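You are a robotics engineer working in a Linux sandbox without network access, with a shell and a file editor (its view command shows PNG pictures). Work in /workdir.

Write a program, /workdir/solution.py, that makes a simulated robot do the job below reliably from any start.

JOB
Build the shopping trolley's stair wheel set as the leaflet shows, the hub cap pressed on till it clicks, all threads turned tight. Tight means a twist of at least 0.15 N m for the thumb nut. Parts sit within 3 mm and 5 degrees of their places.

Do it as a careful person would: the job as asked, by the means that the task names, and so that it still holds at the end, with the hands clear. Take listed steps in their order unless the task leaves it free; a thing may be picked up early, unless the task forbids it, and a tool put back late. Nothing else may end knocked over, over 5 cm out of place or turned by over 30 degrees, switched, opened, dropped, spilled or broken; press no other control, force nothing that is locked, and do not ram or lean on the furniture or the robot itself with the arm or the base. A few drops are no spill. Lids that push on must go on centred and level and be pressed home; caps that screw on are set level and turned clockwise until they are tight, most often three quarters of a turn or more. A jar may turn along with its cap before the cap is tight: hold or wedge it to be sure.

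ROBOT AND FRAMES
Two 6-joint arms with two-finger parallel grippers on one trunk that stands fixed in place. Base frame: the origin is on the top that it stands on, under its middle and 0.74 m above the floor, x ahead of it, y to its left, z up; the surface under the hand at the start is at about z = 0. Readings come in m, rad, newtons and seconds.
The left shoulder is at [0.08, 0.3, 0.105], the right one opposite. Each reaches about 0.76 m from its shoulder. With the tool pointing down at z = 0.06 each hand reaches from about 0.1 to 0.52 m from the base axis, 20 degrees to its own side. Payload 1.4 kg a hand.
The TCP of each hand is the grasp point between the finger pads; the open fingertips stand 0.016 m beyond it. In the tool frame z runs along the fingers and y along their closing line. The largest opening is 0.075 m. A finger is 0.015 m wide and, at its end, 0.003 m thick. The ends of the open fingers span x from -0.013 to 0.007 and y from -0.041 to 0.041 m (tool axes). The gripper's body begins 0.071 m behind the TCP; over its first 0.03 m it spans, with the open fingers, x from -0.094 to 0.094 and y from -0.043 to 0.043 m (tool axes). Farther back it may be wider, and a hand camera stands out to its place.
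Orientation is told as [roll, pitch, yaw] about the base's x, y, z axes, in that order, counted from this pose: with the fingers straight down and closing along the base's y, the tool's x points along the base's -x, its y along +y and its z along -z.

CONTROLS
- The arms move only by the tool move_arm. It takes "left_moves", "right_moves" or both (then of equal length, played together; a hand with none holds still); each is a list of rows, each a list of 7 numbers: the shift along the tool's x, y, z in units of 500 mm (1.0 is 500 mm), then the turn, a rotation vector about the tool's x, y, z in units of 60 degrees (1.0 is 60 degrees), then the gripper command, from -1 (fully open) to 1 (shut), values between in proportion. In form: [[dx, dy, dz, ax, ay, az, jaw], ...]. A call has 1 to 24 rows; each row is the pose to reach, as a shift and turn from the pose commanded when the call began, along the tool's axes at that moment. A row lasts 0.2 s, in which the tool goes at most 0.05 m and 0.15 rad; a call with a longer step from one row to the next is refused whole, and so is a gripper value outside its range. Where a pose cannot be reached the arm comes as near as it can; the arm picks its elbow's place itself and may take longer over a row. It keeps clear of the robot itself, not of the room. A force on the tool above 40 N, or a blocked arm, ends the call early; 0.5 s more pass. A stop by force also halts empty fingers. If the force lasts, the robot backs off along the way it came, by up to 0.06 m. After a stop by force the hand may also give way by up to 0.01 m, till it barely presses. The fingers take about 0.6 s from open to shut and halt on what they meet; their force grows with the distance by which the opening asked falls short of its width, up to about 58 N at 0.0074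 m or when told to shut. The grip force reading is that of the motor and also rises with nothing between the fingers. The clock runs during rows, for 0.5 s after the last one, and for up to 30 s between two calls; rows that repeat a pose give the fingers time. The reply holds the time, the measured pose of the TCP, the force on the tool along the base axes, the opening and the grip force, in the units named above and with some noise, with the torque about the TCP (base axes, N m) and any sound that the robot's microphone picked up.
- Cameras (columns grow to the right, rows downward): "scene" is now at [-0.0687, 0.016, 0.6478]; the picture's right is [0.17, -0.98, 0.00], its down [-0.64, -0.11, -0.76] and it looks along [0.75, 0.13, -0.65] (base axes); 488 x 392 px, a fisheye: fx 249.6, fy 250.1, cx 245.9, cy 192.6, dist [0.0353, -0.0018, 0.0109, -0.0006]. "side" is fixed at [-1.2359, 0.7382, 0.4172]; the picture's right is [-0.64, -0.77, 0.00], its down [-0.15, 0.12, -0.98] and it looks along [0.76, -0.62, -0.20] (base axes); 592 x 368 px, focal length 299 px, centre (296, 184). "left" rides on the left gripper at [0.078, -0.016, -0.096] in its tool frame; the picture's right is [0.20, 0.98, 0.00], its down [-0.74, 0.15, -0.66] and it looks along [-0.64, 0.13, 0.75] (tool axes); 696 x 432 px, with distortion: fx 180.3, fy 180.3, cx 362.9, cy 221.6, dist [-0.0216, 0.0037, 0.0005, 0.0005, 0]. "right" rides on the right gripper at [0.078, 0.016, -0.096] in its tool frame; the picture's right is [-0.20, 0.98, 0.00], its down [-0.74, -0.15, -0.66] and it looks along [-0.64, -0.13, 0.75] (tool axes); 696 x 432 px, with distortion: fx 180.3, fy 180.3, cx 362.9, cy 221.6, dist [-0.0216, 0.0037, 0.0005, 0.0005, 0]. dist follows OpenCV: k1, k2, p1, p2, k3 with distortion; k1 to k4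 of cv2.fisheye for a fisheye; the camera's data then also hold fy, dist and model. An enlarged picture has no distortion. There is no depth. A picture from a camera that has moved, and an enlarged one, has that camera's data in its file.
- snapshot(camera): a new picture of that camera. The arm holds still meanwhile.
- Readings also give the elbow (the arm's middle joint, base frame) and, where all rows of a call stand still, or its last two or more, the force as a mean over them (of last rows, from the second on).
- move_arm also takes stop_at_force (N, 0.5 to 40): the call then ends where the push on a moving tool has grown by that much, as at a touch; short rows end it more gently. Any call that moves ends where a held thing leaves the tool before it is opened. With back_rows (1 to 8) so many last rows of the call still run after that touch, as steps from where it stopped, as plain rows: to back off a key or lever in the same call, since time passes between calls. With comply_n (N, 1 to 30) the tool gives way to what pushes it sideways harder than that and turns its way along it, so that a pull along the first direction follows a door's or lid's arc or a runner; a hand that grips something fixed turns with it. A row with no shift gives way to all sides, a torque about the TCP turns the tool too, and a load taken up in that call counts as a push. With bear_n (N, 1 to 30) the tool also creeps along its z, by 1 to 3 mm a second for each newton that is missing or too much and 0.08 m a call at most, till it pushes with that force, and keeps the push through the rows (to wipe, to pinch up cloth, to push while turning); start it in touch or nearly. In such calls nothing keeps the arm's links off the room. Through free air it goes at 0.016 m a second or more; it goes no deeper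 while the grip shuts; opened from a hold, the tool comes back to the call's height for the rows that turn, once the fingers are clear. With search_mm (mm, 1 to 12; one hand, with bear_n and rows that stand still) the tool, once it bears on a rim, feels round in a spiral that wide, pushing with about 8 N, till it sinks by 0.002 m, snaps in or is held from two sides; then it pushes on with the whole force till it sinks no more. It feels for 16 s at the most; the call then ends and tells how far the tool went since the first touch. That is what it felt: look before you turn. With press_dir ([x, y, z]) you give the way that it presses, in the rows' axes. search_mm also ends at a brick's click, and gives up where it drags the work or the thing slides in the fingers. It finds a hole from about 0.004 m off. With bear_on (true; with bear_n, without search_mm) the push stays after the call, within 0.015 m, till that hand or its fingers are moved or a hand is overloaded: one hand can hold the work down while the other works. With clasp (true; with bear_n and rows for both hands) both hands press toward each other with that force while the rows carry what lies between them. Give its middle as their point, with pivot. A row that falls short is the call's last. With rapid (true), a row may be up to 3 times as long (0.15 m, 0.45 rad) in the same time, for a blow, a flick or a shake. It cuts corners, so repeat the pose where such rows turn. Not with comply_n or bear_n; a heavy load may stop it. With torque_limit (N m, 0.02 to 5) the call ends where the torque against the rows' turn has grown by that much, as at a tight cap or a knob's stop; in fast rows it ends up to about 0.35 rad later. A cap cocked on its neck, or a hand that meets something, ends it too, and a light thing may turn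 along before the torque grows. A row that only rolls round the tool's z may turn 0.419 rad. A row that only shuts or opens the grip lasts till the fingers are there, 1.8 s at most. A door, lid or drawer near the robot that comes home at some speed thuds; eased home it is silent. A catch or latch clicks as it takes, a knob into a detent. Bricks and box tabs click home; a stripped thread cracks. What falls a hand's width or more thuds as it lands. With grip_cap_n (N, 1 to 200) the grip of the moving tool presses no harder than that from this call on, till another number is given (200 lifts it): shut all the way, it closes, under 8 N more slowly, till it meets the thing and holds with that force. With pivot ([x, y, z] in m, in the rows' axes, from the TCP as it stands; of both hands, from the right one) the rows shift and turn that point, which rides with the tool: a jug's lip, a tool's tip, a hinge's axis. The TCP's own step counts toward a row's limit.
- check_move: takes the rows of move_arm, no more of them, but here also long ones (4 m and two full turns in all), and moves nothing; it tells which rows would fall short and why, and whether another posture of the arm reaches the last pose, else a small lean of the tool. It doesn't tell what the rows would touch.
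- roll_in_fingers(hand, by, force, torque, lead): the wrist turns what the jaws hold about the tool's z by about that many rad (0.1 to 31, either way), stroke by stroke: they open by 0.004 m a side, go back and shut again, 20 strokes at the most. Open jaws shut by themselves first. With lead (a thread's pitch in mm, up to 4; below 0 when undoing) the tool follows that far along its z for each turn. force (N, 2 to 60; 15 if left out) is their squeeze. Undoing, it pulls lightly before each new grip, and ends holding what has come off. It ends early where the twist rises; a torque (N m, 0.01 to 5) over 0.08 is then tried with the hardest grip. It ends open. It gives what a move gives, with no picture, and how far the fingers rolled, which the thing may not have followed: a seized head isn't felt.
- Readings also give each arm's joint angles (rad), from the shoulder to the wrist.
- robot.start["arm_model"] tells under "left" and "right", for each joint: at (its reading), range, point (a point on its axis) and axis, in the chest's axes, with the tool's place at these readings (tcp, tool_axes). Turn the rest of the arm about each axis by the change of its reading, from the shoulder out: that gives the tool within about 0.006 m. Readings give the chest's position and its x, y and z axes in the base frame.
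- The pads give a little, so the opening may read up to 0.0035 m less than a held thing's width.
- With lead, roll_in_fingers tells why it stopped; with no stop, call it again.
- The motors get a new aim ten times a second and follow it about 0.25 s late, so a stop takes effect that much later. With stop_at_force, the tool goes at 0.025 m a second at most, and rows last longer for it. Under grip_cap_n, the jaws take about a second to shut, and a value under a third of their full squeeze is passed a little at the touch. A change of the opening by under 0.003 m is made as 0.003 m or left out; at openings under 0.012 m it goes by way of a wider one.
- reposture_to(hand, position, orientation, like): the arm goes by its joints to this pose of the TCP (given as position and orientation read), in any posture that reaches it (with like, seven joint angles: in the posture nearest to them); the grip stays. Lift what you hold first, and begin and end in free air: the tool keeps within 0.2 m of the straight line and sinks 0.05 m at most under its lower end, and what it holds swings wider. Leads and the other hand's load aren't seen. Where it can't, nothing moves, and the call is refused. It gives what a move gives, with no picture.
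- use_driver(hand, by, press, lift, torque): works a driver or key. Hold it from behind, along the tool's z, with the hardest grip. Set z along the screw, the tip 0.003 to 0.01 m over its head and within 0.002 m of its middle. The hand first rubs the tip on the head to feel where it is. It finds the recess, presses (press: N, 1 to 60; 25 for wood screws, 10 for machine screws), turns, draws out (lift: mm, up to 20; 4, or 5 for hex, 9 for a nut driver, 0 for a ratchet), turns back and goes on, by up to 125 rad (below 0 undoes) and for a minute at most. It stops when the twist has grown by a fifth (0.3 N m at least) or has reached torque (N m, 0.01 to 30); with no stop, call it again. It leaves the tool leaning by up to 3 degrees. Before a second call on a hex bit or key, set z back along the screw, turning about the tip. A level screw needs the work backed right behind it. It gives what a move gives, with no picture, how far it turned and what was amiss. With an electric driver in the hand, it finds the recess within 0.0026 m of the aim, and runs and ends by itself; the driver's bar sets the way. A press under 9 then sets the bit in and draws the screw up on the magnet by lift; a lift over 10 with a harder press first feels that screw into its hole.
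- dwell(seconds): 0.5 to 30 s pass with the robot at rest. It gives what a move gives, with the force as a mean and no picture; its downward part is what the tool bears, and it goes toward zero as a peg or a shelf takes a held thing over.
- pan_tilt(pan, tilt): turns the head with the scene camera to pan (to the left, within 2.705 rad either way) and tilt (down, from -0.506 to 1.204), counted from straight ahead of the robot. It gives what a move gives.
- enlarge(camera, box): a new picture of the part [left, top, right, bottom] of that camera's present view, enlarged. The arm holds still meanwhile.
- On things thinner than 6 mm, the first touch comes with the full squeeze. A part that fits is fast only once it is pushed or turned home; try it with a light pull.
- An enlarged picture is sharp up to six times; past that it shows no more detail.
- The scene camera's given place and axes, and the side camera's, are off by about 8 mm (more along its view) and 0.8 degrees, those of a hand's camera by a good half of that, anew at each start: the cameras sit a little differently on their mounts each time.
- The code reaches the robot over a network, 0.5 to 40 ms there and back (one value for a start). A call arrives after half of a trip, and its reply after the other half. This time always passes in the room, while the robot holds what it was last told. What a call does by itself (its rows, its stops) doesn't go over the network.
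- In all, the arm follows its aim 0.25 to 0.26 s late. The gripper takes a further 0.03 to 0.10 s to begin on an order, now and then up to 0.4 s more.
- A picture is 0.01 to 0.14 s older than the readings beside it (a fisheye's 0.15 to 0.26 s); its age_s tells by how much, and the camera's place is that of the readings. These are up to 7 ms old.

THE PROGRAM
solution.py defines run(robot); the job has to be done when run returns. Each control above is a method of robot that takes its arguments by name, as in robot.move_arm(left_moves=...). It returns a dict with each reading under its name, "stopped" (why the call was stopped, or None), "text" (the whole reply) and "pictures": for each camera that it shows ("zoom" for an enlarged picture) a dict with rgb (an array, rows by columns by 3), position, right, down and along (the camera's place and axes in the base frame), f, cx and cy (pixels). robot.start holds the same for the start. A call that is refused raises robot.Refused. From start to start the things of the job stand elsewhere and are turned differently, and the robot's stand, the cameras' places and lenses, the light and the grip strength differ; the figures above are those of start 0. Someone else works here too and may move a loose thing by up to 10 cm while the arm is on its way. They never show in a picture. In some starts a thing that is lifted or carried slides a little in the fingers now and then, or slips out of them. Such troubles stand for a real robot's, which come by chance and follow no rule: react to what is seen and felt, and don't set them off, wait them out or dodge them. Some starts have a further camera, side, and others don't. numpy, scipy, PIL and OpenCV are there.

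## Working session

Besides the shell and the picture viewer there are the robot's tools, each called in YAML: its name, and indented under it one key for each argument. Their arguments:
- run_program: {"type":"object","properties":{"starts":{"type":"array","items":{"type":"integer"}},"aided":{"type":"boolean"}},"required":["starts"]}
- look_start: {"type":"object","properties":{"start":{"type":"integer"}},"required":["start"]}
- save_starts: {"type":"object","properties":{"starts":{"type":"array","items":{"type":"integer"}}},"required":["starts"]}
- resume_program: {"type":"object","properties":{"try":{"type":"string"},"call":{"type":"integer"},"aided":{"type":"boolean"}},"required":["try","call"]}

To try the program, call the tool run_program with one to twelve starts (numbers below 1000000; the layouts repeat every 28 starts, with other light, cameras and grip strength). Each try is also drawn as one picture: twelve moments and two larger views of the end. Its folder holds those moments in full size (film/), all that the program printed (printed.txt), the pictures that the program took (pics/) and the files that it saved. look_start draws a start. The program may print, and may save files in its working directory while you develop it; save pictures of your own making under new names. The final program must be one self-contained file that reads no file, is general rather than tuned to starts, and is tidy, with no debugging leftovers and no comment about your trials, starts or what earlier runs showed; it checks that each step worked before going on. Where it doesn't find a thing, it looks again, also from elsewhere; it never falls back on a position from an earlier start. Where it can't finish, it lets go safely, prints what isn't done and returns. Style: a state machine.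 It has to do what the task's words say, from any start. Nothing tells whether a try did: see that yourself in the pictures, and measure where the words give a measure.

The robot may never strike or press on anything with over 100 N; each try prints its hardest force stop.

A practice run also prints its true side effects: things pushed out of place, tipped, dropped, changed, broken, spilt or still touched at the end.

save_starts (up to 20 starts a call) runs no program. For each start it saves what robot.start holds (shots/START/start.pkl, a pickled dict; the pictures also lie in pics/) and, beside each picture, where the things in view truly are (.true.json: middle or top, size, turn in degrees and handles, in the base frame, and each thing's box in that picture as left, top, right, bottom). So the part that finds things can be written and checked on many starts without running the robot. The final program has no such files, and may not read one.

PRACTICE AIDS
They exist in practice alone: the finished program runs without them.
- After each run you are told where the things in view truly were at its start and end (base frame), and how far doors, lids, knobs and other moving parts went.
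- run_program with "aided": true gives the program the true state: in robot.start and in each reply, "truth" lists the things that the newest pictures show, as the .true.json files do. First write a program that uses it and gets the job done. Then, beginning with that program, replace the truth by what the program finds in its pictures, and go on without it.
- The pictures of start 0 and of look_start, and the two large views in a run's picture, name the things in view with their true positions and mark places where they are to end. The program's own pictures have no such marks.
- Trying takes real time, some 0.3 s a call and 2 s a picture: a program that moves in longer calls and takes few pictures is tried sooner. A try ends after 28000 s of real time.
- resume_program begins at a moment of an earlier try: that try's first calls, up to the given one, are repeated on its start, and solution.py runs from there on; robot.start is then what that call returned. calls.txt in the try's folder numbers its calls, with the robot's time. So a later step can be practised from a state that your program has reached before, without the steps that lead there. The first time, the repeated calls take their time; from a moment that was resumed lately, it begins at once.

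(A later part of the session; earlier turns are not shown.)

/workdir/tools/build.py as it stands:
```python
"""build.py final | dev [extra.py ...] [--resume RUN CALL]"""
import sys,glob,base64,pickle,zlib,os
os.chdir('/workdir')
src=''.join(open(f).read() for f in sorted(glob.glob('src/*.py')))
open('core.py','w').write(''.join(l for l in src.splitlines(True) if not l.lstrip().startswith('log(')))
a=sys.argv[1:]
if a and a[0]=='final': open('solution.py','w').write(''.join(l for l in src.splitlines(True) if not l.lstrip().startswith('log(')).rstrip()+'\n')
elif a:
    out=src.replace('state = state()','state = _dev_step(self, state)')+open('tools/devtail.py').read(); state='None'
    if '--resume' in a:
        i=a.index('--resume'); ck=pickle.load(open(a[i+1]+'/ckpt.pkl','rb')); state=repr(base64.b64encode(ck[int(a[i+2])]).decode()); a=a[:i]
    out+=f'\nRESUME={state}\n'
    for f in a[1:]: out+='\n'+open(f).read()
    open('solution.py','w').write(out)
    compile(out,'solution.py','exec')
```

```bash
cd /workdir && python3 tools/build.py final && python3 tools/lint.py solution.py; sed -n 1,620p solution.py
```

```text
unused []
undefined []
attr set never read ['__doc__']
local unused edges {'eye'}
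long [(259, 101), (491, 101), (576, 102), (977, 103), (980, 101), (1144, 101), (1326, 105), (1780, 102)]
"""Builds the shopping trolley's stair wheel set.

The leaflet's order: spacer tube, three bushes, three wheels, outer plate, three thumb nuts and the
hub cap, all onto the axle plate.

The head camera finds the parts. A hand's camera then calibrates its arm on them and measures, by
fitting edge models, both the part in the fingers and the place that it goes to. One arm does the
work. The other holds the set down while the nuts are tightened.

Lengths are in mm and angles in rad. A frame is a 4 x 4 matrix.
"""
from collections import namedtuple
from dataclasses import dataclass, field
from itertools import islice, product

import cv2
import numpy as np
from numpy.linalg import inv, norm
from scipy.ndimage import distance_transform_edt, gaussian_filter1d, maximum_filter, median_filter
from scipy.optimize import least_squares
from scipy.spatial import KDTree
from scipy.spatial.transform import Rotation

DEG = np.pi / 180
THIRD = 2 * np.pi / 3


class Trouble(Exception):
    """A step did not work out."""


# ---------------------------------------------------------------------------------------------
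# Frames
# ---------------------------------------------------------------------------------------------

def frame(shift=(0, 0, 0), spin=(0, 0, 0)):
    """The frame, or stack of frames, with this shift and this rotation vector."""
    shift, spin = np.broadcast_arrays(np.array(shift, float), np.array(spin, float))
    result = np.tile(np.eye(4), shift.shape[:-1] + (1, 1))
    result[..., :3, :3] = Rotation.from_rotvec(spin.copy()).as_matrix()
    result[..., :3, 3] = shift
    return result


def offset(step):
    """The frame of six numbers: shift and rotation vector."""
    step = np.asarray(step, float)
    return frame(step[..., :3], step[..., 3:])


def offset_of(pose):
    return np.r_[pose[:3, 3], Rotation.from_matrix(pose[:3, :3]).as_rotvec()]


def carry(pose, points):
    """Points, given in a frame, in that frame's parent."""
    return np.asarray(points, float) @ pose[:3, :3].T + pose[:3, 3]


def raised(pose, height):
    return frame((0, 0, height)) @ pose


def between(start, end, share):
    """The frame that lies this share of the straight way from start to end."""
    return start @ offset(share * offset_of(inv(start) @ end))


def heading(vector):
    return np.arctan2(vector[1], vector[0])


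def wrapped(angle, period=2 * np.pi):
    return (angle + period / 2) % period - period / 2


def tilt_of(pose):
    return np.arccos(np.clip(pose[2, 2], -1, 1))


def level(pose, height=0.0):
    """The pose set upright at this height."""
    return frame((pose[0, 3], pose[1, 3], height), (0, 0, heading(pose[:, 0])))


def apart(one, other):
    """The distance of two frames, seen from above."""
    return norm(one[:2, 3] - other[:2, 3])


FINGERS_DOWN = frame(spin=(0, np.pi, 0))


def tool_pose(place, yaw, lean=0.0):
    """The tool pointing down, its camera looking toward yaw, its fingers leaning that way."""
    return frame(place, (0, 0, yaw)) @ frame(spin=(0, -lean, 0)) @ FINGERS_DOWN


# ---------------------------------------------------------------------------------------------
# Shapes. Each tells its edges as seen from an eye, and which points lie inside it.
# A body is a list of (shape, frame).
# ---------------------------------------------------------------------------------------------

def ring(radius, height, count=None):
    """Points and tangents of a level circle."""
    count = count or int(np.clip(3 * radius, 16, 64))
    angle = (np.arange(count) + 0.3) * 2 * np.pi / count
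    cos, sin, zero = np.cos(angle), np.sin(angle), 0 * angle
    return np.c_[radius * cos, radius * sin, zero + height], np.c_[-sin, cos, zero]


def line(start, end, count, margin=0.08):
    """Points and tangents of a straight edge."""
    start, way = np.array(start, float), np.subtract(end, start)
    share = np.linspace(margin, 1 - margin, count)[:, None]
    return start + share * way, np.tile(way / norm(way), (count, 1))


def joined(pieces):
    return tuple(np.concatenate(column) for column in zip(*pieces))


class Lathe:
    """A round shape: its profile and its sharp rings as (radius, height), its wall as
    (radius, from, to)."""

    def __init__(self, profile, bore=0.0, rings=(), wall=None):
        self.radii, self.heights = np.array(profile, float).T
        self.bore, self.rings, self.wall = bore, rings, wall
        self.radius, self.height = self.radii.max(), self.heights[-1]

    def edges(self, eye):
        pieces = [np.empty((2, 0, 3))] + [ring(*one) for one in self.rings]
        if self.wall and norm(eye[:2]) > 3 * self.wall[0]:
            radius, low, high = self.wall
            for side in (-1, 1):
                angle = heading(eye) + side * np.arccos(radius / norm(eye[:2]))
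                x, y = radius * np.cos(angle), radius * np.sin(angle)
                pieces.append(line((x, y, low), (x, y, high), int(4 + (high - low) / 4)))
        return joined(pieces)

    def blank(self):
        """The same shape without edges: it only hides."""
        return Lathe(np.c_[self.radii, self.heights], self.bore)

    def holds(self, points, margin):
        radius, height = np.hypot(points[..., 0], points[..., 1]), points[..., 2]
        return ((height > self.heights[0] - margin) & (height < self.height + margin)
                & (radius < np.interp(height, self.heights, self.radii) + margin)
                & (radius > (self.bore - margin if self.bore else -1)))


class Star:
    """The three-armed plate."""
    arm, tip, waist, height = 60.0, 13.85, 26.05, 7.0
    radius = arm + tip

    def __init__(self, hole=None):
        self.hole = hole
        corner = self.waist * np.array([np.cos(THIRD / 2), np.sin(THIRD / 2), 0])
        to_corner = corner - (self.arm, 0, 0)
        self.slant = heading(to_corner) - np.arccos(self.tip / norm(to_corner))
        angle = np.linspace(0.05, 1, 10) * self.slant
        outward = np.c_[np.cos(angle), np.sin(angle), 0 * angle]
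        arc = (self.arm, 0, 0) + self.tip * outward
        half = joined([(arc, np.cross((0, 0, 1), outward)), line(arc[-1], corner, 20, 0.05)])
        whole = joined([half, (half[0] * (1, -1, 1), half[1] * (-1, 1, 1))])
        self.outline = joined([[carry(frame(spin=(0, 0, k * THIRD)), column) for column in whole]
                               for k in range(3)])

    def edges(self, eye):
        points, tangents = self.outline
        faces_eye = (np.cross(tangents, (0, 0, 1)) * (eye - points)).sum(1) > 0
        pieces = [(points + np.outer(np.where(faces_eye, 1.0, 6.0), (0, 0, 1)), tangents)]
        if self.hole:
            points, tangents = ring(self.hole, self.height - 0.3)
            pieces += [(carry(axle, points), tangents) for axle in AXLES]
        return joined(pieces)

    def holds(self, points, margin):
        radius = np.hypot(points[..., 0], points[..., 1])
        angle = np.abs(wrapped(np.arctan2(points[..., 1], points[..., 0]), THIRD))
        x, y = radius * np.cos(angle) - self.arm, radius * np.sin(angle)
        from_axle = np.hypot(x, y)
        out = np.where(np.arctan2(y, x) < self.slant, from_axle,
                       x * np.cos(self.slant) + y * np.sin(self.slant))
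        inside = (out < self.tip + margin) & (np.abs(points[..., 2] - 3.5) < 2.9 + margin)
        return inside & (from_axle > self.hole - margin) if self.hole else inside


class Fingers:
    """The two fingers at one opening, in the tool's frame."""
    tip = 15.0
    front = 7.0
    back_z, back_x = (-60, -26.6, -12.6, 3.4, 14.3), (-62, -41.2, -29.6, -16.0, -3.6)
    outer_z, outer_y = (-60, -39.6, -12.2, 15.0), (27.5, 19.0, 7.66, 2.83)
    radius, height = 100.0, 0.0

    def __init__(self, opening):
        self.half = opening / 2

    def pad(self, z):
        return self.half - 0.19 + 0.042 * (self.tip - z)

    def edges(self, eye):
        pieces = []
        for side in (-1, 1):
            outer = [(self.front, side * (self.half + y), z)
                     for y, z in zip(self.outer_y[1:], self.outer_z[1:])]
            back = [(x, side * self.pad(z), z) for x, z in zip(self.back_x[1:], self.back_z[1:])]
            pieces += [line(a, b, 14) for a, b in zip(outer, outer[1:])]
            pieces += [line(a, b, 8, 0.12) for a, b in zip(back, back[1:])]
            pieces.append(line((self.front, side * (self.half + 0.8), self.tip),
                               (self.front, side * (self.half + 2.1), self.tip), 4))
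        return joined(pieces)

    def holds(self, points, margin):
        x, y, z = points[..., 0], np.abs(points[..., 1]), points[..., 2]
        fingers = ((z < self.tip + margin) & (x < self.front + margin)
                   & (x > np.interp(z, self.back_z, self.back_x) - margin)
                   & (y > self.pad(z) - margin)
                   & (y < self.half + np.interp(z, self.outer_z, self.outer_y) + margin))
        return fingers | ((z < -52) & (x < 12) & (x > -75) & (y < 65))

    def hull(self):
        """Points on the fingers, their hollow backs filled in, and on the gripper's body."""
        fingers = [(x, side * (self.half + y), z)
                   for z in np.arange(self.tip, -61, -5) for side in (-1, 1)
                   for x in np.linspace(-3.6 - 1.05 * (self.tip - z), self.front, 9)
                   for y in np.linspace(0, np.interp(z, self.outer_z, self.outer_y), 4)]
        across = np.linspace(-43, 43, 11)
        return np.array([*fingers, *product(np.linspace(-94, 94, 24), across, [-71]),
                         *product((-94, 94), across, np.arange(-80, -140, -9))])


HOME = np.eye(4)
AXLES = [frame((Star.arm * np.cos(k * THIRD), Star.arm * np.sin(k * THIRD), 0)) for k in range(3)]

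PIN = Lathe([(4, 7), (4, 62), (2.9, 64)], rings=[(2.9, 64), (4.05, 55.7)], wall=(3.95, 9, 62))
SPIGOT = Lathe([(7.9, 7), (7.9, 18.6)], 4.6, [(7.9, 18.2), (4.6, 18.5)])
BOSS = Lathe([(13, 7), (13, 18.4)], 4.5, [(13.05, 17.9), (4.55, 18.1)])
SPACER = Lathe([(12, 0), (12, 42)], 8.5, [(12.06, 0.3), (11.96, 41.7), (8.53, 41.15)],
               (12.03, 1, 41))
BUSH = Lathe([(7, 0), (7, 42)], 4.5, [(6.98, 0.35), (6.61, 41.8), (4.5, 41.1)], (6.96, 1, 41))
WHEEL = Lathe([(13, 0), (13, 10.6), (34, 10.7), (38, 17), (38, 23), (34, 28.9), (13, 29), (13, 40)],
              7.5, [(30.7, 29.3), (26.8, 29.3), (13, 39.6), (7.5, 39.2)], (13, 31, 39))
NUT = Lathe([(10.9, 0), (10.9, 3), (13, 4), (13, 14.5), (11, 17)], rings=[(10.9, 0.5), (11, 17)])
CAP = Lathe([(17, 0), (17, 13.1), (14.2, 16.5)], rings=[(17, 0.2), (17, 13.1), (14.2, 16.5)],
            wall=(17, 1, 12))
PEG = Lathe([(27, 0), (27, 11.5), (7, 11.6), (7, 24)])     # with its share of the peg board


def placed(body, pose):
    return [(shape, pose @ place) for shape, place in body]


def extent(body):
    """Points that enclose a body."""
    return np.concatenate([carry(place, ring(shape.radius, height, 12)[0] if isinstance(shape, Lathe)
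                                 else shape.outline[0] + (0, 0, height))
                           for shape, place in body for height in (0, shape.height)])


def inside(body, points, margin):
    """Which of the points lie in the body, grown by the margin."""
    result = np.zeros(points.shape[:-1], bool)
    for shape, place in body:
        local = carry(inv(place), points)
        near = (local ** 2).sum(-1) < (np.hypot(shape.radius, shape.height) + 2 * abs(margin)) ** 2
        result[near] |= shape.holds(local[near], margin)
    return result


def in_sight(points, eye, body, hiders):
    """Which points of a body are hidden neither by itself nor by the hiders."""
    distance = norm(eye - points, axis=1, keepdims=True)
    steps = np.minimum(np.r_[np.arange(1, 12, 1.0), np.arange(12, 200, 2.5)], distance)
    rays = points[:, None] + ((eye - points) / distance)[:, None] * steps[..., None]
    return ~(inside(body, rays, -0.4) | inside(hiders, rays, 0.8)).any(1)


def visible_edges(body, eye, hiders=()):
    """Points and tangents of those edges of a body that the eye sees."""
    pieces = []
    for shape, place in body:
        points, tangents = shape.edges(carry(inv(place), eye))
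        pieces.append((carry(place, points), tangents @ place[:3, :3].T))
    points, tangents = joined(pieces)
    seen = in_sight(points, eye, body, hiders)
    return points[seen], tangents[seen]


# ---------------------------------------------------------------------------------------------
# The parts of the kit
# ---------------------------------------------------------------------------------------------

# Colours against the table's, as logarithms: lightness, red to green and blue to green; then how
# far each may differ.
BARE = (-0.2, 0.0, 0.0), (0.5, 0.06, 0.06)
BLACK = (-1.08, 0.15, -0.1), (0.35, 0.14, 0.14)
DARK = (-0.75, 0.13, -0.08), (0.7, 0.07, 0.08)
GREY = (0.12, 0.12, -0.07), (0.4, 0.06, 0.06)
WHITE = (0.2, 0.15, -0.11), (0.5, 0.08, 0.08)
RED = (-0.79, 0.89, -0.02), (0.5, 0.25, 0.25)
BRASS = (-0.66, 0.49, -0.97), (0.5, 0.22, 0.3)
GLEAMING_BRASS = (-0.3, 0.45, -0.95), (0.8, 0.22, 0.35)


@dataclass(eq=False)
class Kind:
    """A sort of part. Its own frame lies in the middle of its foot."""
    name: str
    colour: tuple
    body: list
    seats: list         # where such parts belong, in the axle plate's frame
    entry: float = 0.0  # the height at which the foot meets what it is put on
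    width: float = 0.0  # where the fingers take it
    tips: float = 0.0   # the height of the fingertips above its foot then
    stand: float = 0.0  # the height of its foot as the kit is laid out
    round: bool = True
    standing: "Kind" = None     # for a tube that lies on its side: what it is when it stands

    def __post_init__(self):
        self.lies = self.standing is not None
        self.standing = self.standing or self
        self.height = extent(self.body)[:, 2].max()
        self.radius = norm(extent(self.body[:1])[:, :2], axis=1).max()


def fallen(kind, colour):
    """A tube that lies along the x axis of its frame, its foot toward -x."""
    place = frame((-kind.height / 2, 0, kind.radius), (0, np.pi / 2, 0))
    return Kind(f"fallen {kind.name}", colour, placed(kind.body, place), kind.seats,
                width=kind.width, round=False, standing=kind)


def on_pins(height):
    return [raised(axle, height) for axle in AXLES]


AXLE_PLATE = Kind("axle plate", BLACK,
                  [(Star(), HOME), (SPIGOT, HOME)] + [(PIN, axle) for axle in AXLES], [HOME],
                  width=16, tips=9, round=False)
SPACER_TUBE = Kind("spacer tube", WHITE, [(SPACER, HOME)], [raised(HOME, 7)], 19, 24, 24, stand=12)
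BRASS_BUSH = Kind("brass bush", BRASS, [(BUSH, HOME)], on_pins(7), 64, 14, 26, stand=12)
TROLLEY_WHEEL = Kind("wheel", DARK, [(WHEEL, HOME)], on_pins(7), 49, 26, 31.5)
OUTER_PLATE = Kind("outer plate", RED, [(Star(4.4), HOME), (BOSS, HOME)], [raised(HOME, 49)], 64,
                   26, 9, round=False)
THUMB_NUT = Kind("thumb nut", BLACK, [(NUT, HOME)], on_pins(56), 64, 26, 5.5)
HUB_CAP = Kind("hub cap", GREY, [(CAP, HOME)], [raised(HOME, 56)], 68, 34, 5)
LEAFLET = [AXLE_PLATE, SPACER_TUBE, BRASS_BUSH, TROLLEY_WHEEL, OUTER_PLATE, THUMB_NUT, HUB_CAP]
FALLEN_SPACER, FALLEN_BUSH = fallen(SPACER_TUBE, WHITE), fallen(BRASS_BUSH, GLEAMING_BRASS)


@dataclass(eq=False)
class Thing:
    """A part at its last known pose. The axle plate carries the parts that were put on it."""
    kind: Kind
    pose: np.ndarray
    carried: list = field(default_factory=list)
    turned: float = 0.0     # how far a nut has been turned on its pin
    caught: bool = False
    tight: bool = False
    laid: bool = False      # whether a fallen tube has been laid ready for standing it up

    @property
    def body(self):
        return self.kind.body + [piece for part in self.carried for piece in part.placed]

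    @property
    def firm_body(self):
        """The body for fine measuring. Wheels have play and nuts run down, so once the outer plate
        is on, only the plates count."""
        if not any(part.kind is OUTER_PLATE for part in self.carried):
            return self.body
        return self.kind.body + [(shape if part.kind is OUTER_PLATE else shape.blank(), place)
                                 for part in self.carried for shape, place in part.placed]

    @property
    def placed(self):
        return placed(self.body, self.pose)

    @property
    def on_peg(self):
        return self.kind.stand > 0 and self.pose[2, 3] > 6


def overlap(one, other):
    """Whether two things are too near each other to be both real."""
    if one.kind.lies and other.kind.stand and other.kind is not one.kind.standing:
        return False
    small, large = sorted(Star.waist if thing.kind is OUTER_PLATE else thing.kind.radius
                          for thing in (one, other))
    return apart(one.pose, other.pose) < max(25, large + small / 2)


# ---------------------------------------------------------------------------------------------
# Pictures, and fitting a body's edges to them
# ---------------------------------------------------------------------------------------------

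def camera_frame(data):
    """The frame that a picture's data give for its camera."""
    axes = np.array([data["right"], data["down"], data["along"]], float).T
    return frame(1000 * np.array(data["position"]), Rotation.from_matrix(axes).as_rotvec())


class Picture:
    """An enlarged picture, with the best known frame of its camera."""

    def __init__(self, data, camera):
        self.rgb = cv2.GaussianBlur(np.asarray(data["rgb"], np.float32), (0, 0), 0.6)
        self.focal, self.centre = data["f"], np.array([data["cx"], data["cy"]]) - 0.5
        self.size = np.array(self.rgb.shape[1::-1])
        self.camera = camera

    @property
    def eye(self):
        return self.camera[:3, 3]

    def project(self, points):
        local = carry(inv(self.camera), points)
        return local[..., :2] / np.maximum(local[..., 2:], 1e-3) * self.focal + self.centre

    def shows(self, pixels, border=4):
        return ((pixels > border) & (pixels < self.size - 1 - border)).all(-1)

    def scale(self, point):
        """Pixels per mm at a point."""
        return self.focal / max(carry(inv(self.camera), point)[2], 30.0)

    def normals(self, points, tangents):
        along = self.project(points + 0.05 * tangents) - self.project(points)
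        return along[:, ::-1] * (1, -1) / (norm(along, axis=1, keepdims=True) + 1e-9)

    def edge_field(self, blur):
        """Per pixel a complex number: its size tells how clear an edge is there, its angle is
        twice that of the edge's normal."""
        shade = np.log(cv2.GaussianBlur(self.rgb, (0, 0), max(0.5, blur / 3)) + 25)
        slope = (cv2.Sobel(shade, -1, 1, 0) + 1j * cv2.Sobel(shade, -1, 0, 1)) / 8
        field = (slope ** 2).sum(2) / ((np.abs(slope) ** 2).sum(2) + (0.03 / max(1, blur / 2)) ** 2)
        return sum(unit * cv2.GaussianBlur(np.ascontiguousarray(part), (0, 0), blur / 2)
                   for unit, part in ((1, field.real), (1j, field.imag)))

    def nearest_edges(self, pixels, normals, reach):
        """How far along each normal the likeliest edge lies, and a weight for its clearness."""
        steps = np.arange(-reach - 3, reach + 3.01, 0.5)
        across = pixels[:, None] + normals[:, None] * steps[:, None]
        profile = 0
        for aside in (-2, -1, 0, 1, 2):
            spots = (across + aside * (normals[:, ::-1] * (1, -1))[:, None]).astype(np.float32)
            profile = profile + cv2.remap(self.rgb, spots[..., 0], spots[..., 1], cv2.INTER_LINEAR,
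                                          borderMode=cv2.BORDER_REPLICATE) / 5
        slope = 2 * norm(gaussian_filter1d(profile, 1.5, axis=1, order=1), axis=2)
        clear = slope / (profile.mean(2) + 25)
        peak = (slope >= maximum_filter(slope, (1, 3))) & (np.abs(steps) <= reach)
        score = peak * np.minimum(clear, 0.2) * np.exp(-0.5 * (steps / (0.6 * reach)) ** 2)
        rows, best = np.arange(len(pixels)), np.clip(score.argmax(1), 1, len(steps) - 2)
        before, at, after = (slope[rows, best + k] for k in (-1, 0, 1))
        shift = 0.25 * (before - after) / np.minimum(before - 2 * at + after, -1e-6)
        weight = np.clip((clear[rows, best] - 0.012) / 0.03, 0, 1) * (score[rows, best] > 0)
        return steps[best] + np.clip(shift, -0.5, 0.5), weight


Fit = namedtuple("Fit", "pose match count doubt")
Fit.__doc__ = """A body's pose, the share and the number of its edge points that were found in
the pictures, and the covariance of the pose about the pivot."""


def six_of(xy, z, tilt, yaw):
    """Six numbers for a fit, from mm and degrees."""
    return np.array([xy, xy, z, tilt * DEG, tilt * DEG, yaw * DEG])


def coarse_offsets(picture, edges, pivot, reach, keep):
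    """The offsets about the pivot, within reach, that best lay the edges on the picture's."""
    points, tangents = edges
    thin = max(1, len(points) // 150)
    points, tangents = points[::thin], tangents[::thin]
    local = carry(inv(pivot), points)
    scale = picture.scale(points.mean(0))
    travel = np.asarray(reach) * np.r_[1, 1, 1, [norm(local, axis=1).mean()] * 3]
    moving = travel > 0
    step = max(0.6, 1.5 / scale, (np.prod(2 * travel[moving]) / 9000) ** (1 / moving.sum()))
    counts = 2 * np.ceil(travel / step).astype(int) + 1
    grid = np.stack(np.meshgrid(*[np.linspace(-r, r, n) for r, n in zip(reach, counts)],
                                indexing="ij"), -1).reshape(-1, 6)
    edginess = picture.edge_field(step * scale)
    wanted = (picture.normals(points, tangents) @ (1, -1j)) ** 2

    def scores(moves):
        pixels = picture.project(local @ moves[:, :3, :3].transpose(0, 2, 1) + moves[:, None, :3, 3])
        shown = picture.shows(pixels)
        column, row = np.rint(pixels * shown[..., None]).astype(int).transpose(2, 0, 1)
        return ((edginess[row, column] * wanted).real * shown).mean(1)

    score = np.concatenate([scores(pivot @ offset(grid[first:first + 500]))
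                            for first in range(0, len(grid), 500)])
    peaks = np.flatnonzero(score >= maximum_filter(score.reshape(counts), 5).ravel())
    return grid[peaks[np.argsort(-score[peaks])[:keep]]]


def refine(pictures, edges, pivot, start, spread, reaches=(1.8, 1.2, 0.8, 0.5, 0.4)):
    """Gauss-Newton on the distances of model edges from picture edges. The offset about the pivot
    is drawn toward zero with these standard deviations."""
    step, prior = np.array(start, float), np.diag(1 / np.square(spread))
    for reach_mm in reaches:
        moved = pivot @ offset(step) @ inv(pivot)
        rows = []
        for picture, (points, tangents) in zip(pictures, edges):
            points, tangents = carry(moved, points), tangents @ moved[:3, :3].T
            shown = picture.shows(picture.project(points))
            if not shown.any():
                continue
            points, tangents = points[shown], tangents[shown]
            pixels, normals = picture.project(points), picture.normals(points, tangents)
            scale = picture.scale(points.mean(0))
            reach = max(2.0, reach_mm * scale, 2.2 * reach_mm)
            gap, weight = picture.nearest_edges(pixels, normals, reach)
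            push = np.stack([((picture.project(points + 0.01 * axis) - pixels) * normals).sum(1)
                             for axis in pivot[:3, :3].T], 1) / 0.01
            lever = carry(inv(pivot), points) - step[:3]
            each = np.ones(len(gap))
            rows.append((np.c_[push, np.cross(lever, push)], gap, weight,
                         each * max(0.5, reach / 3.5), each * np.hypot(1, 0.25 * scale),
                         each * max(1.0, 0.2 * scale)))
        if not rows:
            return step, 0.0, 0, inv(prior)
        slope, gap, weight, soft, noise, near = joined(rows)
        change = np.zeros(6)
        for _ in range(6):
            trust = weight / (1 + ((gap - slope @ change) / soft) ** 2) / noise ** 2
            firmness = slope.T @ (slope * trust[:, None]) + prior
            change = np.linalg.solve(firmness, slope.T @ (trust * gap) - prior @ step)
        step += change
    found = (np.abs(gap - slope @ change) < near) & (weight > 0.3)
    return step, found.mean(), found.sum(), inv(firmness)


def fit(pictures, body, guess, spread, reach=None, pivot=None, hiders=()):
    """Fits a body to pictures. Spread (how sure the guess is) and reach (how far to search) are
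    six numbers each: shifts and turns about the pivot, which is the guess unless given."""
    pivot = guess if pivot is None else pivot

    def pose_at(step):
        return pivot @ offset(step) @ inv(pivot) @ guess

    def edges_at(step):
        back = guess @ inv(pose_at(step))
        points, tangents = visible_edges(placed(body, pose_at(step)), pictures[0].eye, hiders)
        return carry(back, points), tangents @ back[:3, :3].T

    starts = [np.zeros(6)]
    edges = edges_at(starts[0])
    if len(edges[0]) < 10:
        return Fit(guess, 0.0, 0, np.diag(np.square(spread)))
    if reach is not None:
        starts += list(coarse_offsets(pictures[0], edges, pivot, reach, 3))
    trials = [refine(pictures, [edges] * len(pictures), pivot, start, spread) for start in starts]
    trials.append(refine(pictures, [edges] * len(pictures), pivot, starts[0], spread,
                         (4, 3, 2, 1.2, 0.8, 0.5, 0.4)))
    step = max(trials, key=lambda trial: trial[2])[0]
    step, match, count, doubt = refine(pictures, [edges_at(step)] * len(pictures), pivot, step,
                                       spread)
    return Fit(pose_at(step), match, count, doubt)


def recognise(picture, thing, slack):
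    """Fits a thing to the picture of a camera whose own place is unsure by slack mm. Gives None
    if the thing is not found."""
    for nearer in (0, 0.6 * slack, -0.6 * slack):
        pose, pivot = frame(-nearer * picture.camera[:3, 2]) @ thing.pose, picture.camera.copy()
        for _ in range(2):
            pivot[:3, 3] = extent(placed(thing.body, pose)).mean(0)
            rough = fit([picture], thing.body, pose, six_of(slack, slack / 2, 4, 5),
                        six_of(slack, slack / 4, 0, 5), pivot, picture.fingers)
            found = fit([picture], thing.body, rough.pose, six_of(5, 5, 3, 3), hiders=picture.fingers)
            if found.match > 0.62:
                return found
            pose = found.pose
    return None


# ---------------------------------------------------------------------------------------------
# Finding parts anywhere on the table: by colour and size first, then by their edges
# ---------------------------------------------------------------------------------------------

CELL = 3.0


def cells(xs, ys):
    return np.stack(np.meshgrid(xs, ys, [0.0], indexing="ij"), -1)[:, :, 0]


TABLE = cells(np.arange(0, 640, CELL), np.arange(-750, 750, CELL))


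def plan_view(picture, height):
    """The picture's shades laid on a level plane over the table, and which cells it shows."""
    pixels = picture.project(TABLE + (0, 0, height)).astype(np.float32)
    shade = np.log(cv2.GaussianBlur(picture.rgb, (0, 0), 1.0) + 6)
    return cv2.remap(shade, pixels, None, cv2.INTER_LINEAR), picture.shows(pixels)


def likeness(shade, colour):
    """How much shades, counted from the table's, are like a colour: from 0 to 1."""
    red, green, blue = np.moveaxis(shade, -1, 0)
    tint = np.stack([(red + green + blue) / 3, red - green, blue - green], -1)
    return np.exp(-0.5 * np.square((tint - colour[0]) / colour[1]).sum(-1))


def table_shade(pictures):
    views = [plan_view(picture, 0) for picture in pictures]
    return np.median(np.concatenate([shade[shown & (np.abs(TABLE[..., 0] - 270) < 200)]
                                     for shade, shown in views]), axis=0)


def bare_cells(pictures):
    """Which cells of the table some of the pictures shows to be bare."""
    table, views = table_shade(pictures), [plan_view(picture, 0) for picture in pictures]
    bare = [shown & (likeness(shade - table, BARE) > 0.2) for shade, shown in views]
```

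```bash
cd /workdir && sed -n 620,1180p solution.py
```

```text
    bare = [shown & (likeness(shade - table, BARE) > 0.2) for shade, shown in views]
    return median_filter(np.any(bare, axis=0), 3)


def covers(kind, points, margin):
    """Which points, in a part's frame, its outline covers when grown by the margin."""
    x, y = np.abs(points[..., 0]), np.abs(points[..., 1])
    if kind.lies:
        return (x < kind.standing.height / 2 + margin) & (y < kind.width / 2 + margin)
    if kind.round:
        return np.hypot(x, y) < kind.radius + margin
    return kind.body[0][0].holds(points + (0, 0, 3.5), margin)


def stencils(kind, yaw):
    """Two filters that take the mean: over the part, and over a band around it."""
    count = int(kind.radius / CELL) + 7
    span = np.arange(-count, count + 1) * CELL
    points = carry(frame(spin=(0, 0, -yaw)), cells(span, span))
    within, near, far = (covers(kind, points, margin) for margin in (-1, 7, 16))
    return within / within.sum(), (far & ~near) / (far & ~near).sum()


def hunches(picture, kind, table):
    """Poses at which the picture shows a patch of this kind's colour and size, each with a mark
    from 0 to 1. But for the tubes, which may be on their board, there has to be table round it."""
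    height = min(kind.height, kind.body[0][0].height)
    shade, shown = plan_view(picture, kind.stand + 0.6 * height)
    alike, bare = (likeness(shade - table, colour) * shown for colour in (kind.colour, BARE))
    yaws = [0.0] if kind.round else np.arange(15 if kind.lies else 10) * 12 * DEG
    answers = np.array([cv2.filter2D(alike, -1, np.subtract(*stencils(kind, yaw))) for yaw in yaws])
    ground = 1.0 if kind.standing.stand else cv2.filter2D(bare, -1, stencils(kind, 0)[1])
    marks = answers.max(0) * np.minimum(4 * ground, 1)
    peaks = map(tuple, np.argwhere((marks >= maximum_filter(marks, 9)) & (marks > 0.15)))
    return [(frame(TABLE[cell] + (0, 0, kind.stand), (0, 0, yaws[answers[(..., *cell)].argmax()])),
             marks[cell]) for cell in sorted(peaks, key=lambda cell: -marks[cell])[:12]]


def along_sight(pose, eye, height):
    """The upright pose at this height that lies on the same line of sight."""
    ray = pose[:3, 3] - eye
    return level(frame(ray * (height - pose[2, 3]) / ray[2]) @ pose, height)


def detect(pictures, kinds):
    """The things of these kinds that pictures of one camera seem to show: the large kinds first,
    and of each the likeliest first."""
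    table, leads = table_shade(pictures), []
    for picture, kind in product(pictures, kinds):
        turn = 0 if kind.round else 9
        for pose, mark in hunches(picture, kind, table):
            if picture.shows(picture.project(carry(pose, (0, 0, kind.height / 2))), 20):
                found = fit([picture], kind.body, pose, six_of(15, 12, 1, turn + 0.01),
                            six_of(12, 0, 0, turn))
                if found.match > 0.5 and found.match + mark > 1.05:
                    leads.append((-kind.radius, -found.match - mark,
                                  Thing(kind, along_sight(found.pose, picture.eye, kind.stand))))
    return [lead[2] for lead in sorted(leads, key=lambda lead: lead[:2])]


# ---------------------------------------------------------------------------------------------
# The robot
# ---------------------------------------------------------------------------------------------

class Rig:
    """The robot, with its latest readings and its cameras."""

    def __init__(self, robot):
        self.robot, self.readings, self.clicked = robot, robot.start, False
        self.lenses = {name: dict(data, size=np.array(np.shape(data["rgb"])[1::-1]), rgb=None)
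                       for name, data in robot.start["pictures"].items()}
        self.arms = [Arm(self, hand) for hand in ("left", "right")]

    def call(self, control, **arguments):
        try:
            reply = getattr(self.robot, control)(**arguments)
        except self.robot.Refused as refusal:
            raise Trouble(f"{control} was refused: {refusal}") from refusal
        if "left_position" in reply:
            self.readings = reply
        heard = reply["text"].partition("heard:")[2]
        self.clicked = self.clicked or "snap" in heard or "click" in heard
        if reply.get("stopped"):    # a stop sets both aims to where the hands are
            for arm in self.arms:
                arm.aim, arm.adrift = arm.read, False
        return reply

    def enlarge(self, camera, directions):
        """An enlarged picture that takes in these directions (camera axes), as far as it can."""
        lens = self.lenses[camera]
        aside = norm(directions[:, :2], axis=1, keepdims=True) + 1e-9
        angle = np.minimum(np.arctan2(aside, directions[:, 2:]), 1.15)
        radius = angle if lens.get("model") == "fisheye" else np.tan(angle)
        radius = radius * (1 + lens["dist"][0] * radius ** 2 + lens["dist"][1] * radius ** 4)
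        pixels = directions[:, :2] / aside * radius * lens["f"] + (lens["cx"], lens["cy"])
        low, high = np.clip([pixels.min(0), pixels.max(0)], 0, lens["size"])
        shape = lens["size"] if camera != "scene" else np.full(2, lens["size"].min())
        half = shape / 2 * np.clip(((high - low) / shape).max(), 1 / 6, 1)
        middle = np.clip((low + high) / 2, half, lens["size"] - half)
        box = [int(round(value)) for value in np.r_[middle - half, middle + half]]
        return self.call("enlarge", camera=camera, box=box)["pictures"]["zoom"]

    def scan(self):
        """Pictures of the head camera that cover the table between them."""
        pictures = []
        for pan, tilt in [(1.3, 0.78), (0.65, 0.78), (0, 0.78), (-0.65, 0.78), (-1.3, 0.78),
                          (-0.9, 1.13), (0, 1.13), (0.9, 1.13)]:
            self.call("pan_tilt", pan=pan, tilt=tilt)
            data = self.enlarge("scene", np.array([(-0.34, 0, 1), (0.34, 0, 1)]))
            pictures.append(Picture(data, camera_frame(data)))
        return pictures


Sighting = namedtuple("Sighting", "joints read thing seen doubt")
Sighting.__doc__ = """A thing on the table as the hand's camera saw it, for the calibration."""


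class Arm:
    """One arm. Poses are true ones, unless named 'read': as the motors tell them."""
    USED = [0, 1, 3, 4, 5, 6]
    STIFFNESS = np.array([80, 80, 80, 10, 10, 6.5])     # N m per rad
    OPEN = 75.0
    CRUISE = 128.0
    # The errors: six joint offsets, the base's tilt about x and y, the shoulder's sag with reach,
    # and an offset of the tool.
    ERROR_MEAN = np.r_[np.zeros(7), -0.9 * DEG, np.zeros(7)]
    ERROR_SPREAD = np.r_[np.array([2.5, 2, 3, 3, 3, 3, 0.4, 0.4, 0.3]) * DEG, 1, 1, 1,
                         np.full(3, 0.25 * DEG)]
    START_SPREAD = np.array([4, 8, 4])      # they nearly cancel at the place where the tool starts

    def __init__(self, rig, hand):
        self.rig, self.hand = rig, hand
        start = rig.readings
        model, chest = start["arm_model"][hand], np.eye(4)
        chest[:3, :3] = np.array(start["chest axes"]).T
        chest[:3, 3] = 1000 * np.array(start["chest position"])
        self.zero = np.array(model["at"])[self.USED]
        self.limits = np.array(model["range"])[self.USED].T
        self.points = carry(chest, 1000 * np.array(model["point"])[self.USED])
        self.axes = np.array(model["axis"])[self.USED] @ chest[:3, :3].T
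        self.axes /= norm(self.axes, axis=1, keepdims=True)
        self.tool_at_zero = chest @ frame(1000 * np.array(model["tcp"]), Rotation.from_matrix(
            np.array(model["tool_axes"]).T).as_rotvec())
        self.base = self.points[0, :2]
        self.read_mount = inv(self.read) @ camera_frame(start["pictures"][hand])
        self.mount = self.read_mount
        self.error, self.sightings = self.ERROR_MEAN, []
        self.misfit = 0.0       # by how many standard deviations the sightings disagree
        self.mounted = self.calibrated = False
        self.aim, self.asked_opening = self.read, self.OPEN
        self.adrift = False     # whether the aim is only roughly known

    # -- readings

    def reading(self, name):
        return np.array(self.rig.readings[f"{self.hand}_{name}"], float)

    @property
    def read(self):
        spin = Rotation.from_euler("xyz", self.reading("orientation")).as_rotvec()
        return frame(1000 * self.reading("position"), spin) @ FINGERS_DOWN

    @property
    def joints(self):
        return self.reading("joint angles")[self.USED]

    @property
    def opening(self):
        return 1000 * float(self.reading("gripper_width"))

    @property
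    def tool(self):
        return self.correction(self.joints) @ self.read

    @property
    def push(self):
        """How hard the tool presses down. It grows by about 0.8 N for each mm that the aim sinks
        under a tool that is held up."""
        return self.reading("wrist_force")[2]

    @property
    def twist(self):
        """How hard the tool turns clockwise, friction included."""
        return self.reading("ft_torque")[2]

    # -- kinematics

    def chain(self, joints):
        """The tool's frame, and the frames of the links."""
        turns = frame(spin=self.axes * (joints - self.zero)[:, None])
        turns[:, :3, 3] = self.points - np.einsum("kij,kj->ki", turns[:, :3, :3], self.points)
        links = [HOME]
        for turn in turns:
            links.append(links[-1] @ turn)
        return links[-1] @ self.tool_at_zero, np.array(links[:-1])

    def correction(self, joints, error=None):
        """What turns the read pose into the true one, at these joint angles."""
        error = self.error if error is None else error
        read = self.chain(joints)[0]
        bent = joints + error[:6]
        bent[1] += error[8] * (norm(read[:2, 3] - self.base) - 280) / 100
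        foot = frame(self.points[0])
        return (foot @ frame(spin=(error[6], error[7], 0)) @ inv(foot) @ self.chain(bent)[0]
                @ offset(error[9:]) @ inv(read))

    def slopes(self, joints):
        """The tool's frame, and how it shifts and turns with each joint."""
        tool, links = self.chain(joints)
        axes = np.einsum("kij,kj->ki", links[:, :3, :3], self.axes)
        points = np.einsum("kij,kj->ki", links[:, :3, :3], self.points) + links[:, :3, 3]
        return tool, np.cross(axes, tool[:3, 3] - points), axes

    def solve(self, read, joints=None):
        """The joint angles that come nearest to a read pose, and by how many mm they miss it."""
        if joints is None:
            joints = np.array([heading(read[:2, 3] - self.base) * self.axes[0, 2],
                               0.3, 1.6, 1.2, np.pi / 2, 0])
        for _ in range(40):
            tool, shifts, turns = self.slopes(joints)
            miss = np.r_[read[:3, 3] - tool[:3, 3], 200 * offset_of(read @ inv(tool))[3:]]
            if norm(miss) < 0.02:
                break
            slope = np.c_[shifts, 200 * turns].T
            change = np.linalg.solve(slope.T @ slope + 20 * np.eye(6), slope.T @ miss)
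            change *= min(1, 0.5 / np.abs(change).max())
            joints = np.clip(joints + change, self.limits[0] + 0.03, self.limits[1] - 0.03)
        return joints, norm(miss)

    def read_for(self, pose):
        """The read pose at which the tool truly stands at this pose, with its joint angles and
        by how much they miss."""
        read, joints = pose, None
        for _ in range(3):
            joints, miss = self.solve(read, joints)
            read = inv(self.correction(joints)) @ pose
        return read, joints, miss

    def reaches(self, pose):
        _, joints, miss = self.read_for(pose)
        return miss < 0.5 and joints[2] > 0.45

    def accepts(self, poses):
        """Asks the robot whether the arm gets to these poses without meeting the robot itself."""
        rows = self.rows_for([self.read_for(pose)[0] for pose in poses])
        return "every row" in self.rig.call("check_move", **{f"{self.hand}_moves": rows})["text"]

    def bearing(self, pose):
        return heading(pose[:2, 3] - self.base)

    # -- moving

    def rows_for(self, reads):
        units = np.r_[[500] * 3, [np.pi / 3] * 3]
        jaw = float(np.clip(1 - 2 * self.asked_opening / self.OPEN, -1, 1))
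        return [[*(offset_of(inv(self.aim) @ read) / units).round(7).tolist(), jaw]
                for read in reads]

    def play(self, reads, **options):
        """Runs through read poses, one a row."""
        for first in range(0, len(reads), 24):
            part = reads[first:first + 24]
            reply = self.rig.call("move_arm", **{f"{self.hand}_moves": self.rows_for(part)},
                                  **options)
            if reply["stopped"]:
                raise Trouble(reply["stopped"])
            if "out of reach" in reply["text"]:
                self.aim = raised(self.read, -self.push / 0.8 if self.push > 6 else 0)
                self.adrift = True
                raise Trouble(f"the place is out of the {self.hand} arm's reach")
            self.aim = part[-1]

    @staticmethod
    def paced(way, pace):
        """Rows along a way of poses, at most pace mm apart, starting and ending gently."""
        steps = [offset_of(inv(a) @ b) for a, b in zip(way, way[1:])]
        marks = np.cumsum([0] + [max(norm(s[:3]) / pace, norm(s[3:]) / 0.11, 1e-6) for s in steps])
        count = int(np.ceil(1.25 * marks[-1]))
        share = np.arange(1, count + 1) / count
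        share -= 0.25 * np.sin(2 * np.pi * share) / (2 * np.pi)
        places = np.interp(share * marks[-1], marks, np.arange(len(way)))
        legs = np.minimum(places.astype(int), len(way) - 2)
        return [between(way[leg], way[leg + 1], place - leg) for leg, place in zip(legs, places)]

    def move(self, pose, pace=20.0, **options):
        """Goes straight to a pose."""
        read = self.read_for(pose)[0]
        self.play(self.paced([self.aim, read], pace) + [read], **options)

    def aloft(self, pose):
        """The pose at cruising height above this one, leaning outward if the reach needs it."""
        high = raised(pose, max(0.0, self.CRUISE - pose[2, 3]))
        outward = (pose[:2, 3] - self.base) / norm(pose[:2, 3] - self.base)
        for lean in np.arange(0, 50, 4) * DEG:
            leaning = high.copy()
            leaning[:3, :3] = (frame(spin=lean * np.cross((*outward, 0), (0, 0, 1))) @ high)[:3, :3]
            if self.reaches(leaning):
                return leaning
        return high

    def lookout(self, place):
        """A pose near the arm's base from which the hand's camera sees a place."""
        distance = norm(place[:2] - self.base)
        out = np.clip(distance - 30, 180, 320)
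        lean = max(0.0, np.arctan2(distance - out + 80, 224) - 28 * DEG)
        return self.aloft(frame((*self.base, 0), (0, 0, heading(place[:2] - self.base)))
                          @ tool_pose((out, 0, self.CRUISE), 0, lean))

    def travel(self, goal):
        """Rises to cruising height, goes over by the joints and sinks to the goal."""
        first, last = (self.read_for(self.aloft(end))[1]
                       for end in (self.correction(self.joints) @ self.aim, goal))
        way = [self.aloft(self.correction(joints) @ self.chain(joints)[0])
               for joints in np.linspace(first, last, 2 + int(4 * np.abs(last - first).max()))]
        reads = [self.read_for(pose)[0] for pose in way + [goal]]
        self.play(self.paced([self.aim] + reads, 30.0) + reads[-1:])
        if norm(self.tool[:3, 3] - goal[:3, 3]) > 15 and not self.adrift:
            raise Trouble(f"the {self.hand} hand did not get to its place")

    def nudge(self, pose, gain=1.0, sink=0.0):
        """Shifts the aim by what the tool still lacks to a pose, since soft joints trail it, and
        lowers it by sink."""
        read, wanted = self.read, inv(self.correction(self.joints)) @ pose
        aim = raised(self.aim @ offset(gain * offset_of(inv(read) @ wanted)), -sink)
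        self.play(self.paced([self.aim, aim], 6.0) + [aim])

    def settle(self, pose, within=0.5, tries=6):
        """Nudges the tool in free air until it stands at a pose."""
        for _ in range(tries):
            if self.push > 12:
                raise Trouble(f"something is in the {self.hand} hand's way")
            lack = pose[:3, 3] - self.tool[:3, 3]
            turn = norm(offset_of(inv(self.tool) @ pose)[3:])
            if norm(lack[:2]) < within and abs(lack[2]) < 1.5 * within and turn < 0.5 * DEG:
                break
            self.nudge(pose, 0.9)

    def relieve(self):
        """Takes the push off the tool."""
        for _ in range(2):
            self.play(self.paced([self.aim, self.read], 8.0) + [self.read])

    def press(self, force):
        """Adds this force to the push of a tool that is held up. The aim is shifted the way that
        the soft joints give, so that nothing pushes sideways."""
        tool, shifts, _ = self.slopes(self.joints)
        bent = self.joints - shifts[:, 2] * force / 1000 / self.STIFFNESS
        aim = self.chain(bent)[0] @ inv(tool) @ self.aim
        self.play(self.paced([self.aim, aim], 6.0) + [aim])

    def rise(self, height):
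        self.move(raised(self.tool, height), 10.0)

    def park(self, inward=0.0, height=340.0):
        """Draws the hand back and up, swung by this angle toward the other arm. An aim that is
        adrift is set anew there."""
        bearing = -inward * np.sign(self.base[1])
        self.travel(frame((*self.base, 0), (0, 0, bearing)) @ tool_pose((320, 0, height), 0, 65 * DEG))
        if self.adrift:
            aim, self.adrift = self.read, False
            self.rig.call("reposture_to", hand=self.hand, position=self.reading("position").tolist(),
                          orientation=self.reading("orientation").tolist(),
                          like=self.reading("joint angles").tolist())
            self.aim = aim

    def grips(self, kind):
        """Whether the opening is that for a part of this kind; the pads give a little."""
        return abs(self.opening - kind.width + 1) < 4

    def jaws(self, opening, **options):
        self.asked_opening = opening
        self.play([self.aim], **options)

    # -- seeing

    def look(self, points, border=6.0):
        """An enlarged picture of these points and of the border round them."""
        local = carry(inv(self.tool @ self.mount), points)
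        corners = border * np.array([(-1, -1, 0), (-1, 1, 0), (1, -1, 0), (1, 1, 0)])
        data = self.rig.enlarge(self.hand, (local[:, None] + corners).reshape(-1, 3))
        read = camera_frame(data) @ inv(self.read_mount)
        picture = Picture(data, self.correction(self.joints) @ read @ self.mount)
        picture.read, picture.tool = read, picture.camera @ inv(self.mount)
        picture.fingers = [(Fingers(self.opening), picture.tool)]
        return picture

    def calibrate_mount(self):
        """Finds where the camera truly sits, from the open fingers. Tells whether it did."""
        picture = self.look(carry(self.tool, [(7, y, z) for y in (-55, 55) for z in (15, -30)]), 10)
        picture.camera = self.read_mount
        found = fit([picture], [(Fingers(self.opening), HOME)], HOME,
                    [8, 8, 8, 0.3 * DEG, 0.3 * DEG, 0.3 * DEG], [12, 12, 16, 0, 0, 0],
                    pivot=self.read_mount)
        if found.match < 0.6:
            return False
        self.mount = inv(found.pose) @ self.read_mount
        return True

    def calibrate_joints(self, leeway):
        """Fits the arm's errors so that all sightings of a thing show it at one place on the
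        table, within about leeway mm of where it was thought to be."""
        play = np.diag(np.square(np.r_[0.35, 0.35, 0.3, np.array([0.15, 0.15, 0.1]) * DEG]))
        weights = [inv(np.linalg.cholesky(one.doubt + play)) for one in self.sightings]
        things = list(dict.fromkeys(one.thing for one in self.sightings))
        groups = [things.index(one.thing) for one in self.sightings]
        count = len(self.error)

        def poses(values):
            return [thing.pose @ frame((x, y, 0), (0, 0, yaw * DEG))
                    for thing, (x, y, yaw) in zip(things, values[count:].reshape(-1, 3))]

        def misses(values):
            error, places = self.ERROR_MEAN + values[:count] * self.ERROR_SPREAD, poses(values)
            at_start = self.correction(self.zero, error) @ self.tool_at_zero - self.tool_at_zero
            return np.concatenate([values[:count], values[count:] / leeway,
                                   at_start[:3, 3] / self.START_SPREAD] + [
                weight @ offset_of(inv(places[group]) @ self.correction(one.joints, error)
                                   @ one.read @ self.mount @ one.seen)
                for one, weight, group in zip(self.sightings, weights, groups)])

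        start = np.r_[(self.error - self.ERROR_MEAN) / self.ERROR_SPREAD, np.zeros(3 * len(things))]
        result = least_squares(misses, start, loss="soft_l1", f_scale=3, max_nfev=15)
        self.error = self.ERROR_MEAN + result.x[:count] * self.ERROR_SPREAD
        self.misfit = np.sqrt(np.mean(result.fun[len(start):] ** 2))
        for thing, pose in zip(things, poses(result.x)):
            thing.pose = pose


# ---------------------------------------------------------------------------------------------
# What is known of the table, how it is measured, and where the hands can go
# ---------------------------------------------------------------------------------------------

TURNS = (0, 0.3, -0.3, 0.6, -0.6, 0.9, -0.9, 1.2, -1.2, 1.5, -1.5)
LEANS = np.array([0, 6, 12, 18, 24, 30, 36]) * DEG
STEEP_GRIP = 0.0, -40 * DEG, 13.0   # from this grip a fallen tube can be turned upright
PIN_RANGE = 175.0, 390.0    # from the arm's base: here the hand can turn freely over a pin


def grip_pose(thing, yaw, lean=0.0, along=0.0):
    """The tool's pose for taking a thing. A fallen tube is taken across, this far along from its
    middle, with the yaw counted from its axis."""
    kind = thing.kind
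    if kind.lies:
        pinch = carry(thing.pose, (along, 0, kind.width / 2))
        pose = tool_pose(pinch, heading(thing.pose[:, 0]) + yaw, lean) @ frame((-1.5, 0, -9))
        return clear_above(pose, max(0.0, pinch[2] - kind.width / 2))
    half = (kind.height - kind.tips) / 2
    pinch = carry(thing.pose, (0, 0, kind.tips + half * np.cos(lean) + 6.5 * np.sin(lean)))
    return tool_pose(pinch, yaw, lean) @ frame((-0.5, 0, half - Fingers.tip))


def clear_above(pose, ground):
    """The tool's pose, raised as far as needed to keep the hand off the ground."""
    return raised(pose, max(0.0, ground + 1.6 - carry(pose, Fingers(40).hull())[:, 2].min()))


class Bench:
    """One arm does the work; the other, the helper, holds the set while nuts are tightened."""

    def __init__(self, robot):
        self.rig = Rig(robot)
        self.arm, self.helper = self.rig.arms
        self.axle = None        # the axle plate, with all that is on it
        self.loose = []         # the other parts
        self.pegs = []          # the bare pegs of the board
        self.bare = False       # which cells of the table were seen to be bare
        self.head_error = HOME  # what puts the head camera's findings right
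        self.mishap = None      # the hand's pose when something last went wrong with a part
        self.part = None        # the part that is being worked on
        self.seat = None        # its place, in the axle plate's frame
        self.held = None        # its pose in the tool's frame
        self.yaw = 0.0          # the hand's yaw over the seat
        self.aside = np.zeros(3)    # how far beside the measured seat the part is to be tried
        self.pressed = None     # the nut on which the helper presses
        self.post = None        # the helper's pose for that

    @property
    def in_hand(self):
        return self.held is not None and self.part in self.loose

    def missing(self):
        """The kinds of which not all parts are known."""
        known = [thing.kind.standing for thing in self.loose + [self.axle] + self.axle.carried]
        kinds = LEAFLET if self.mishap is None else LEAFLET + [FALLEN_SPACER, FALLEN_BUSH]
        return [kind for kind in kinds if known.count(kind.standing) < len(kind.seats)]

    def obstacles(self, *but):
        """The shapes of all that stands on the table, but for some things."""
        things = [thing for thing in self.loose + [self.axle] if thing not in but]
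        pegs = self.pegs + [level(thing.pose) for thing in things if thing.on_peg]
        return [piece for thing in things for piece in thing.placed] + [(PEG, peg) for peg in pegs]

    # -- seeing

    def scan(self, kinds):
        """Where the head camera seems to see things of these kinds."""
        pictures = self.rig.scan()
        self.bare = self.bare | bare_cells(pictures)
        return [Thing(lead.kind, self.head_error @ lead.pose) for lead in detect(pictures, kinds)]

    def hiders(self, picture, thing):
        """All that may stand between the camera and a thing."""
        pieces = list(picture.fingers)
        if self.in_hand:
            self.part.pose = picture.tool @ self.held
        if self.pressed:
            pieces.append((Fingers(0), self.helper.tool))
        return pieces + [piece for other in self.loose + [self.axle]
                         if other is not thing and apart(other.pose, thing.pose) < 200
                         for piece in other.placed]

    def sight(self, thing, slack):
        """Measures a thing that stands within slack mm of its known place. Gives the picture, or
        None if the thing is not there."""
        kind = thing.kind
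        turn = 0 if kind.round else np.clip(slack / 2, 8 if kind.lies else 1.5, 20)
        picture = self.arm.look(extent(thing.placed), slack + 4)
        hiders = self.hiders(picture, thing)
        sag = max(0.0, norm(picture.tool[:2, 3] - self.arm.base) - 380) / 30
        spread = six_of(slack + sag, 0.4 + sag, 0.3 + sag / 5, turn + 0.01)
        if kind.lies:   # on the table, on the peg board or aslant between them
            spread[[2, 4]] = 5, 8 * DEG
        body = thing.body if slack > 10 else thing.firm_body
        fits = [fit([picture], body, along_sight(thing.pose, picture.eye, stand)
                    if kind.standing.stand else level(thing.pose), spread, six_of(slack, 0, 0, turn),
                    hiders=hiders) for stand in {kind.standing.stand, 0}]
        found = max(fits, key=lambda one: one.match + 0.005 * one.pose[2, 3] * kind.round)
        if found.match < 0.55 or found.count < 15:
            return None
        thing.pose = found.pose
        return picture

    def sight_twice(self, thing, slack):
        """Like sight, with a second look once the arm has come to rest."""
        picture = self.sight(thing, slack)
        if not picture:
            self.rig.call("dwell", seconds=0.7)
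        return picture or self.sight(thing, slack)

    def sight_axle(self, slack):
        """Measures the axle plate, and looks farther if it has been moved. Gives the picture."""
        start, picture = self.axle.pose, self.sight_twice(self.axle, slack)
        for turn, x, y in product((0, 0.7, -0.7), (0, -70, 70), (0, -70, 70)):
            if not picture:
                self.axle.pose = frame((x, y, 0)) @ start @ frame(spin=(0, 0, turn))
                picture = self.sight(self.axle, 40) and self.sight(self.axle, 4)
        if not picture:
            self.axle.pose = start
            raise Trouble("the axle plate is not to be seen")
        return picture

    def sight_seated(self, part):
        """Measures how a part sits on the axle plate. Tells whether it is there."""
        axle, picture = self.axle, self.sight_axle(4)
        rest = Thing(axle.kind, axle.pose, [other for other in axle.carried if other is not part])
        play = 0.35 if part.kind is THUMB_NUT else 0.6
        guess = axle.pose @ raised(self.seat, part.pose[2, 3] - self.seat[2, 3])
        found = fit([picture], part.body, guess,
                    six_of(play, 2, play, 0.01 if part.kind.round else 0.5), six_of(play, 6, 0, 0),
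                    hiders=self.hiders(picture, axle) + rest.placed)
        if found.match > 0.5:
```

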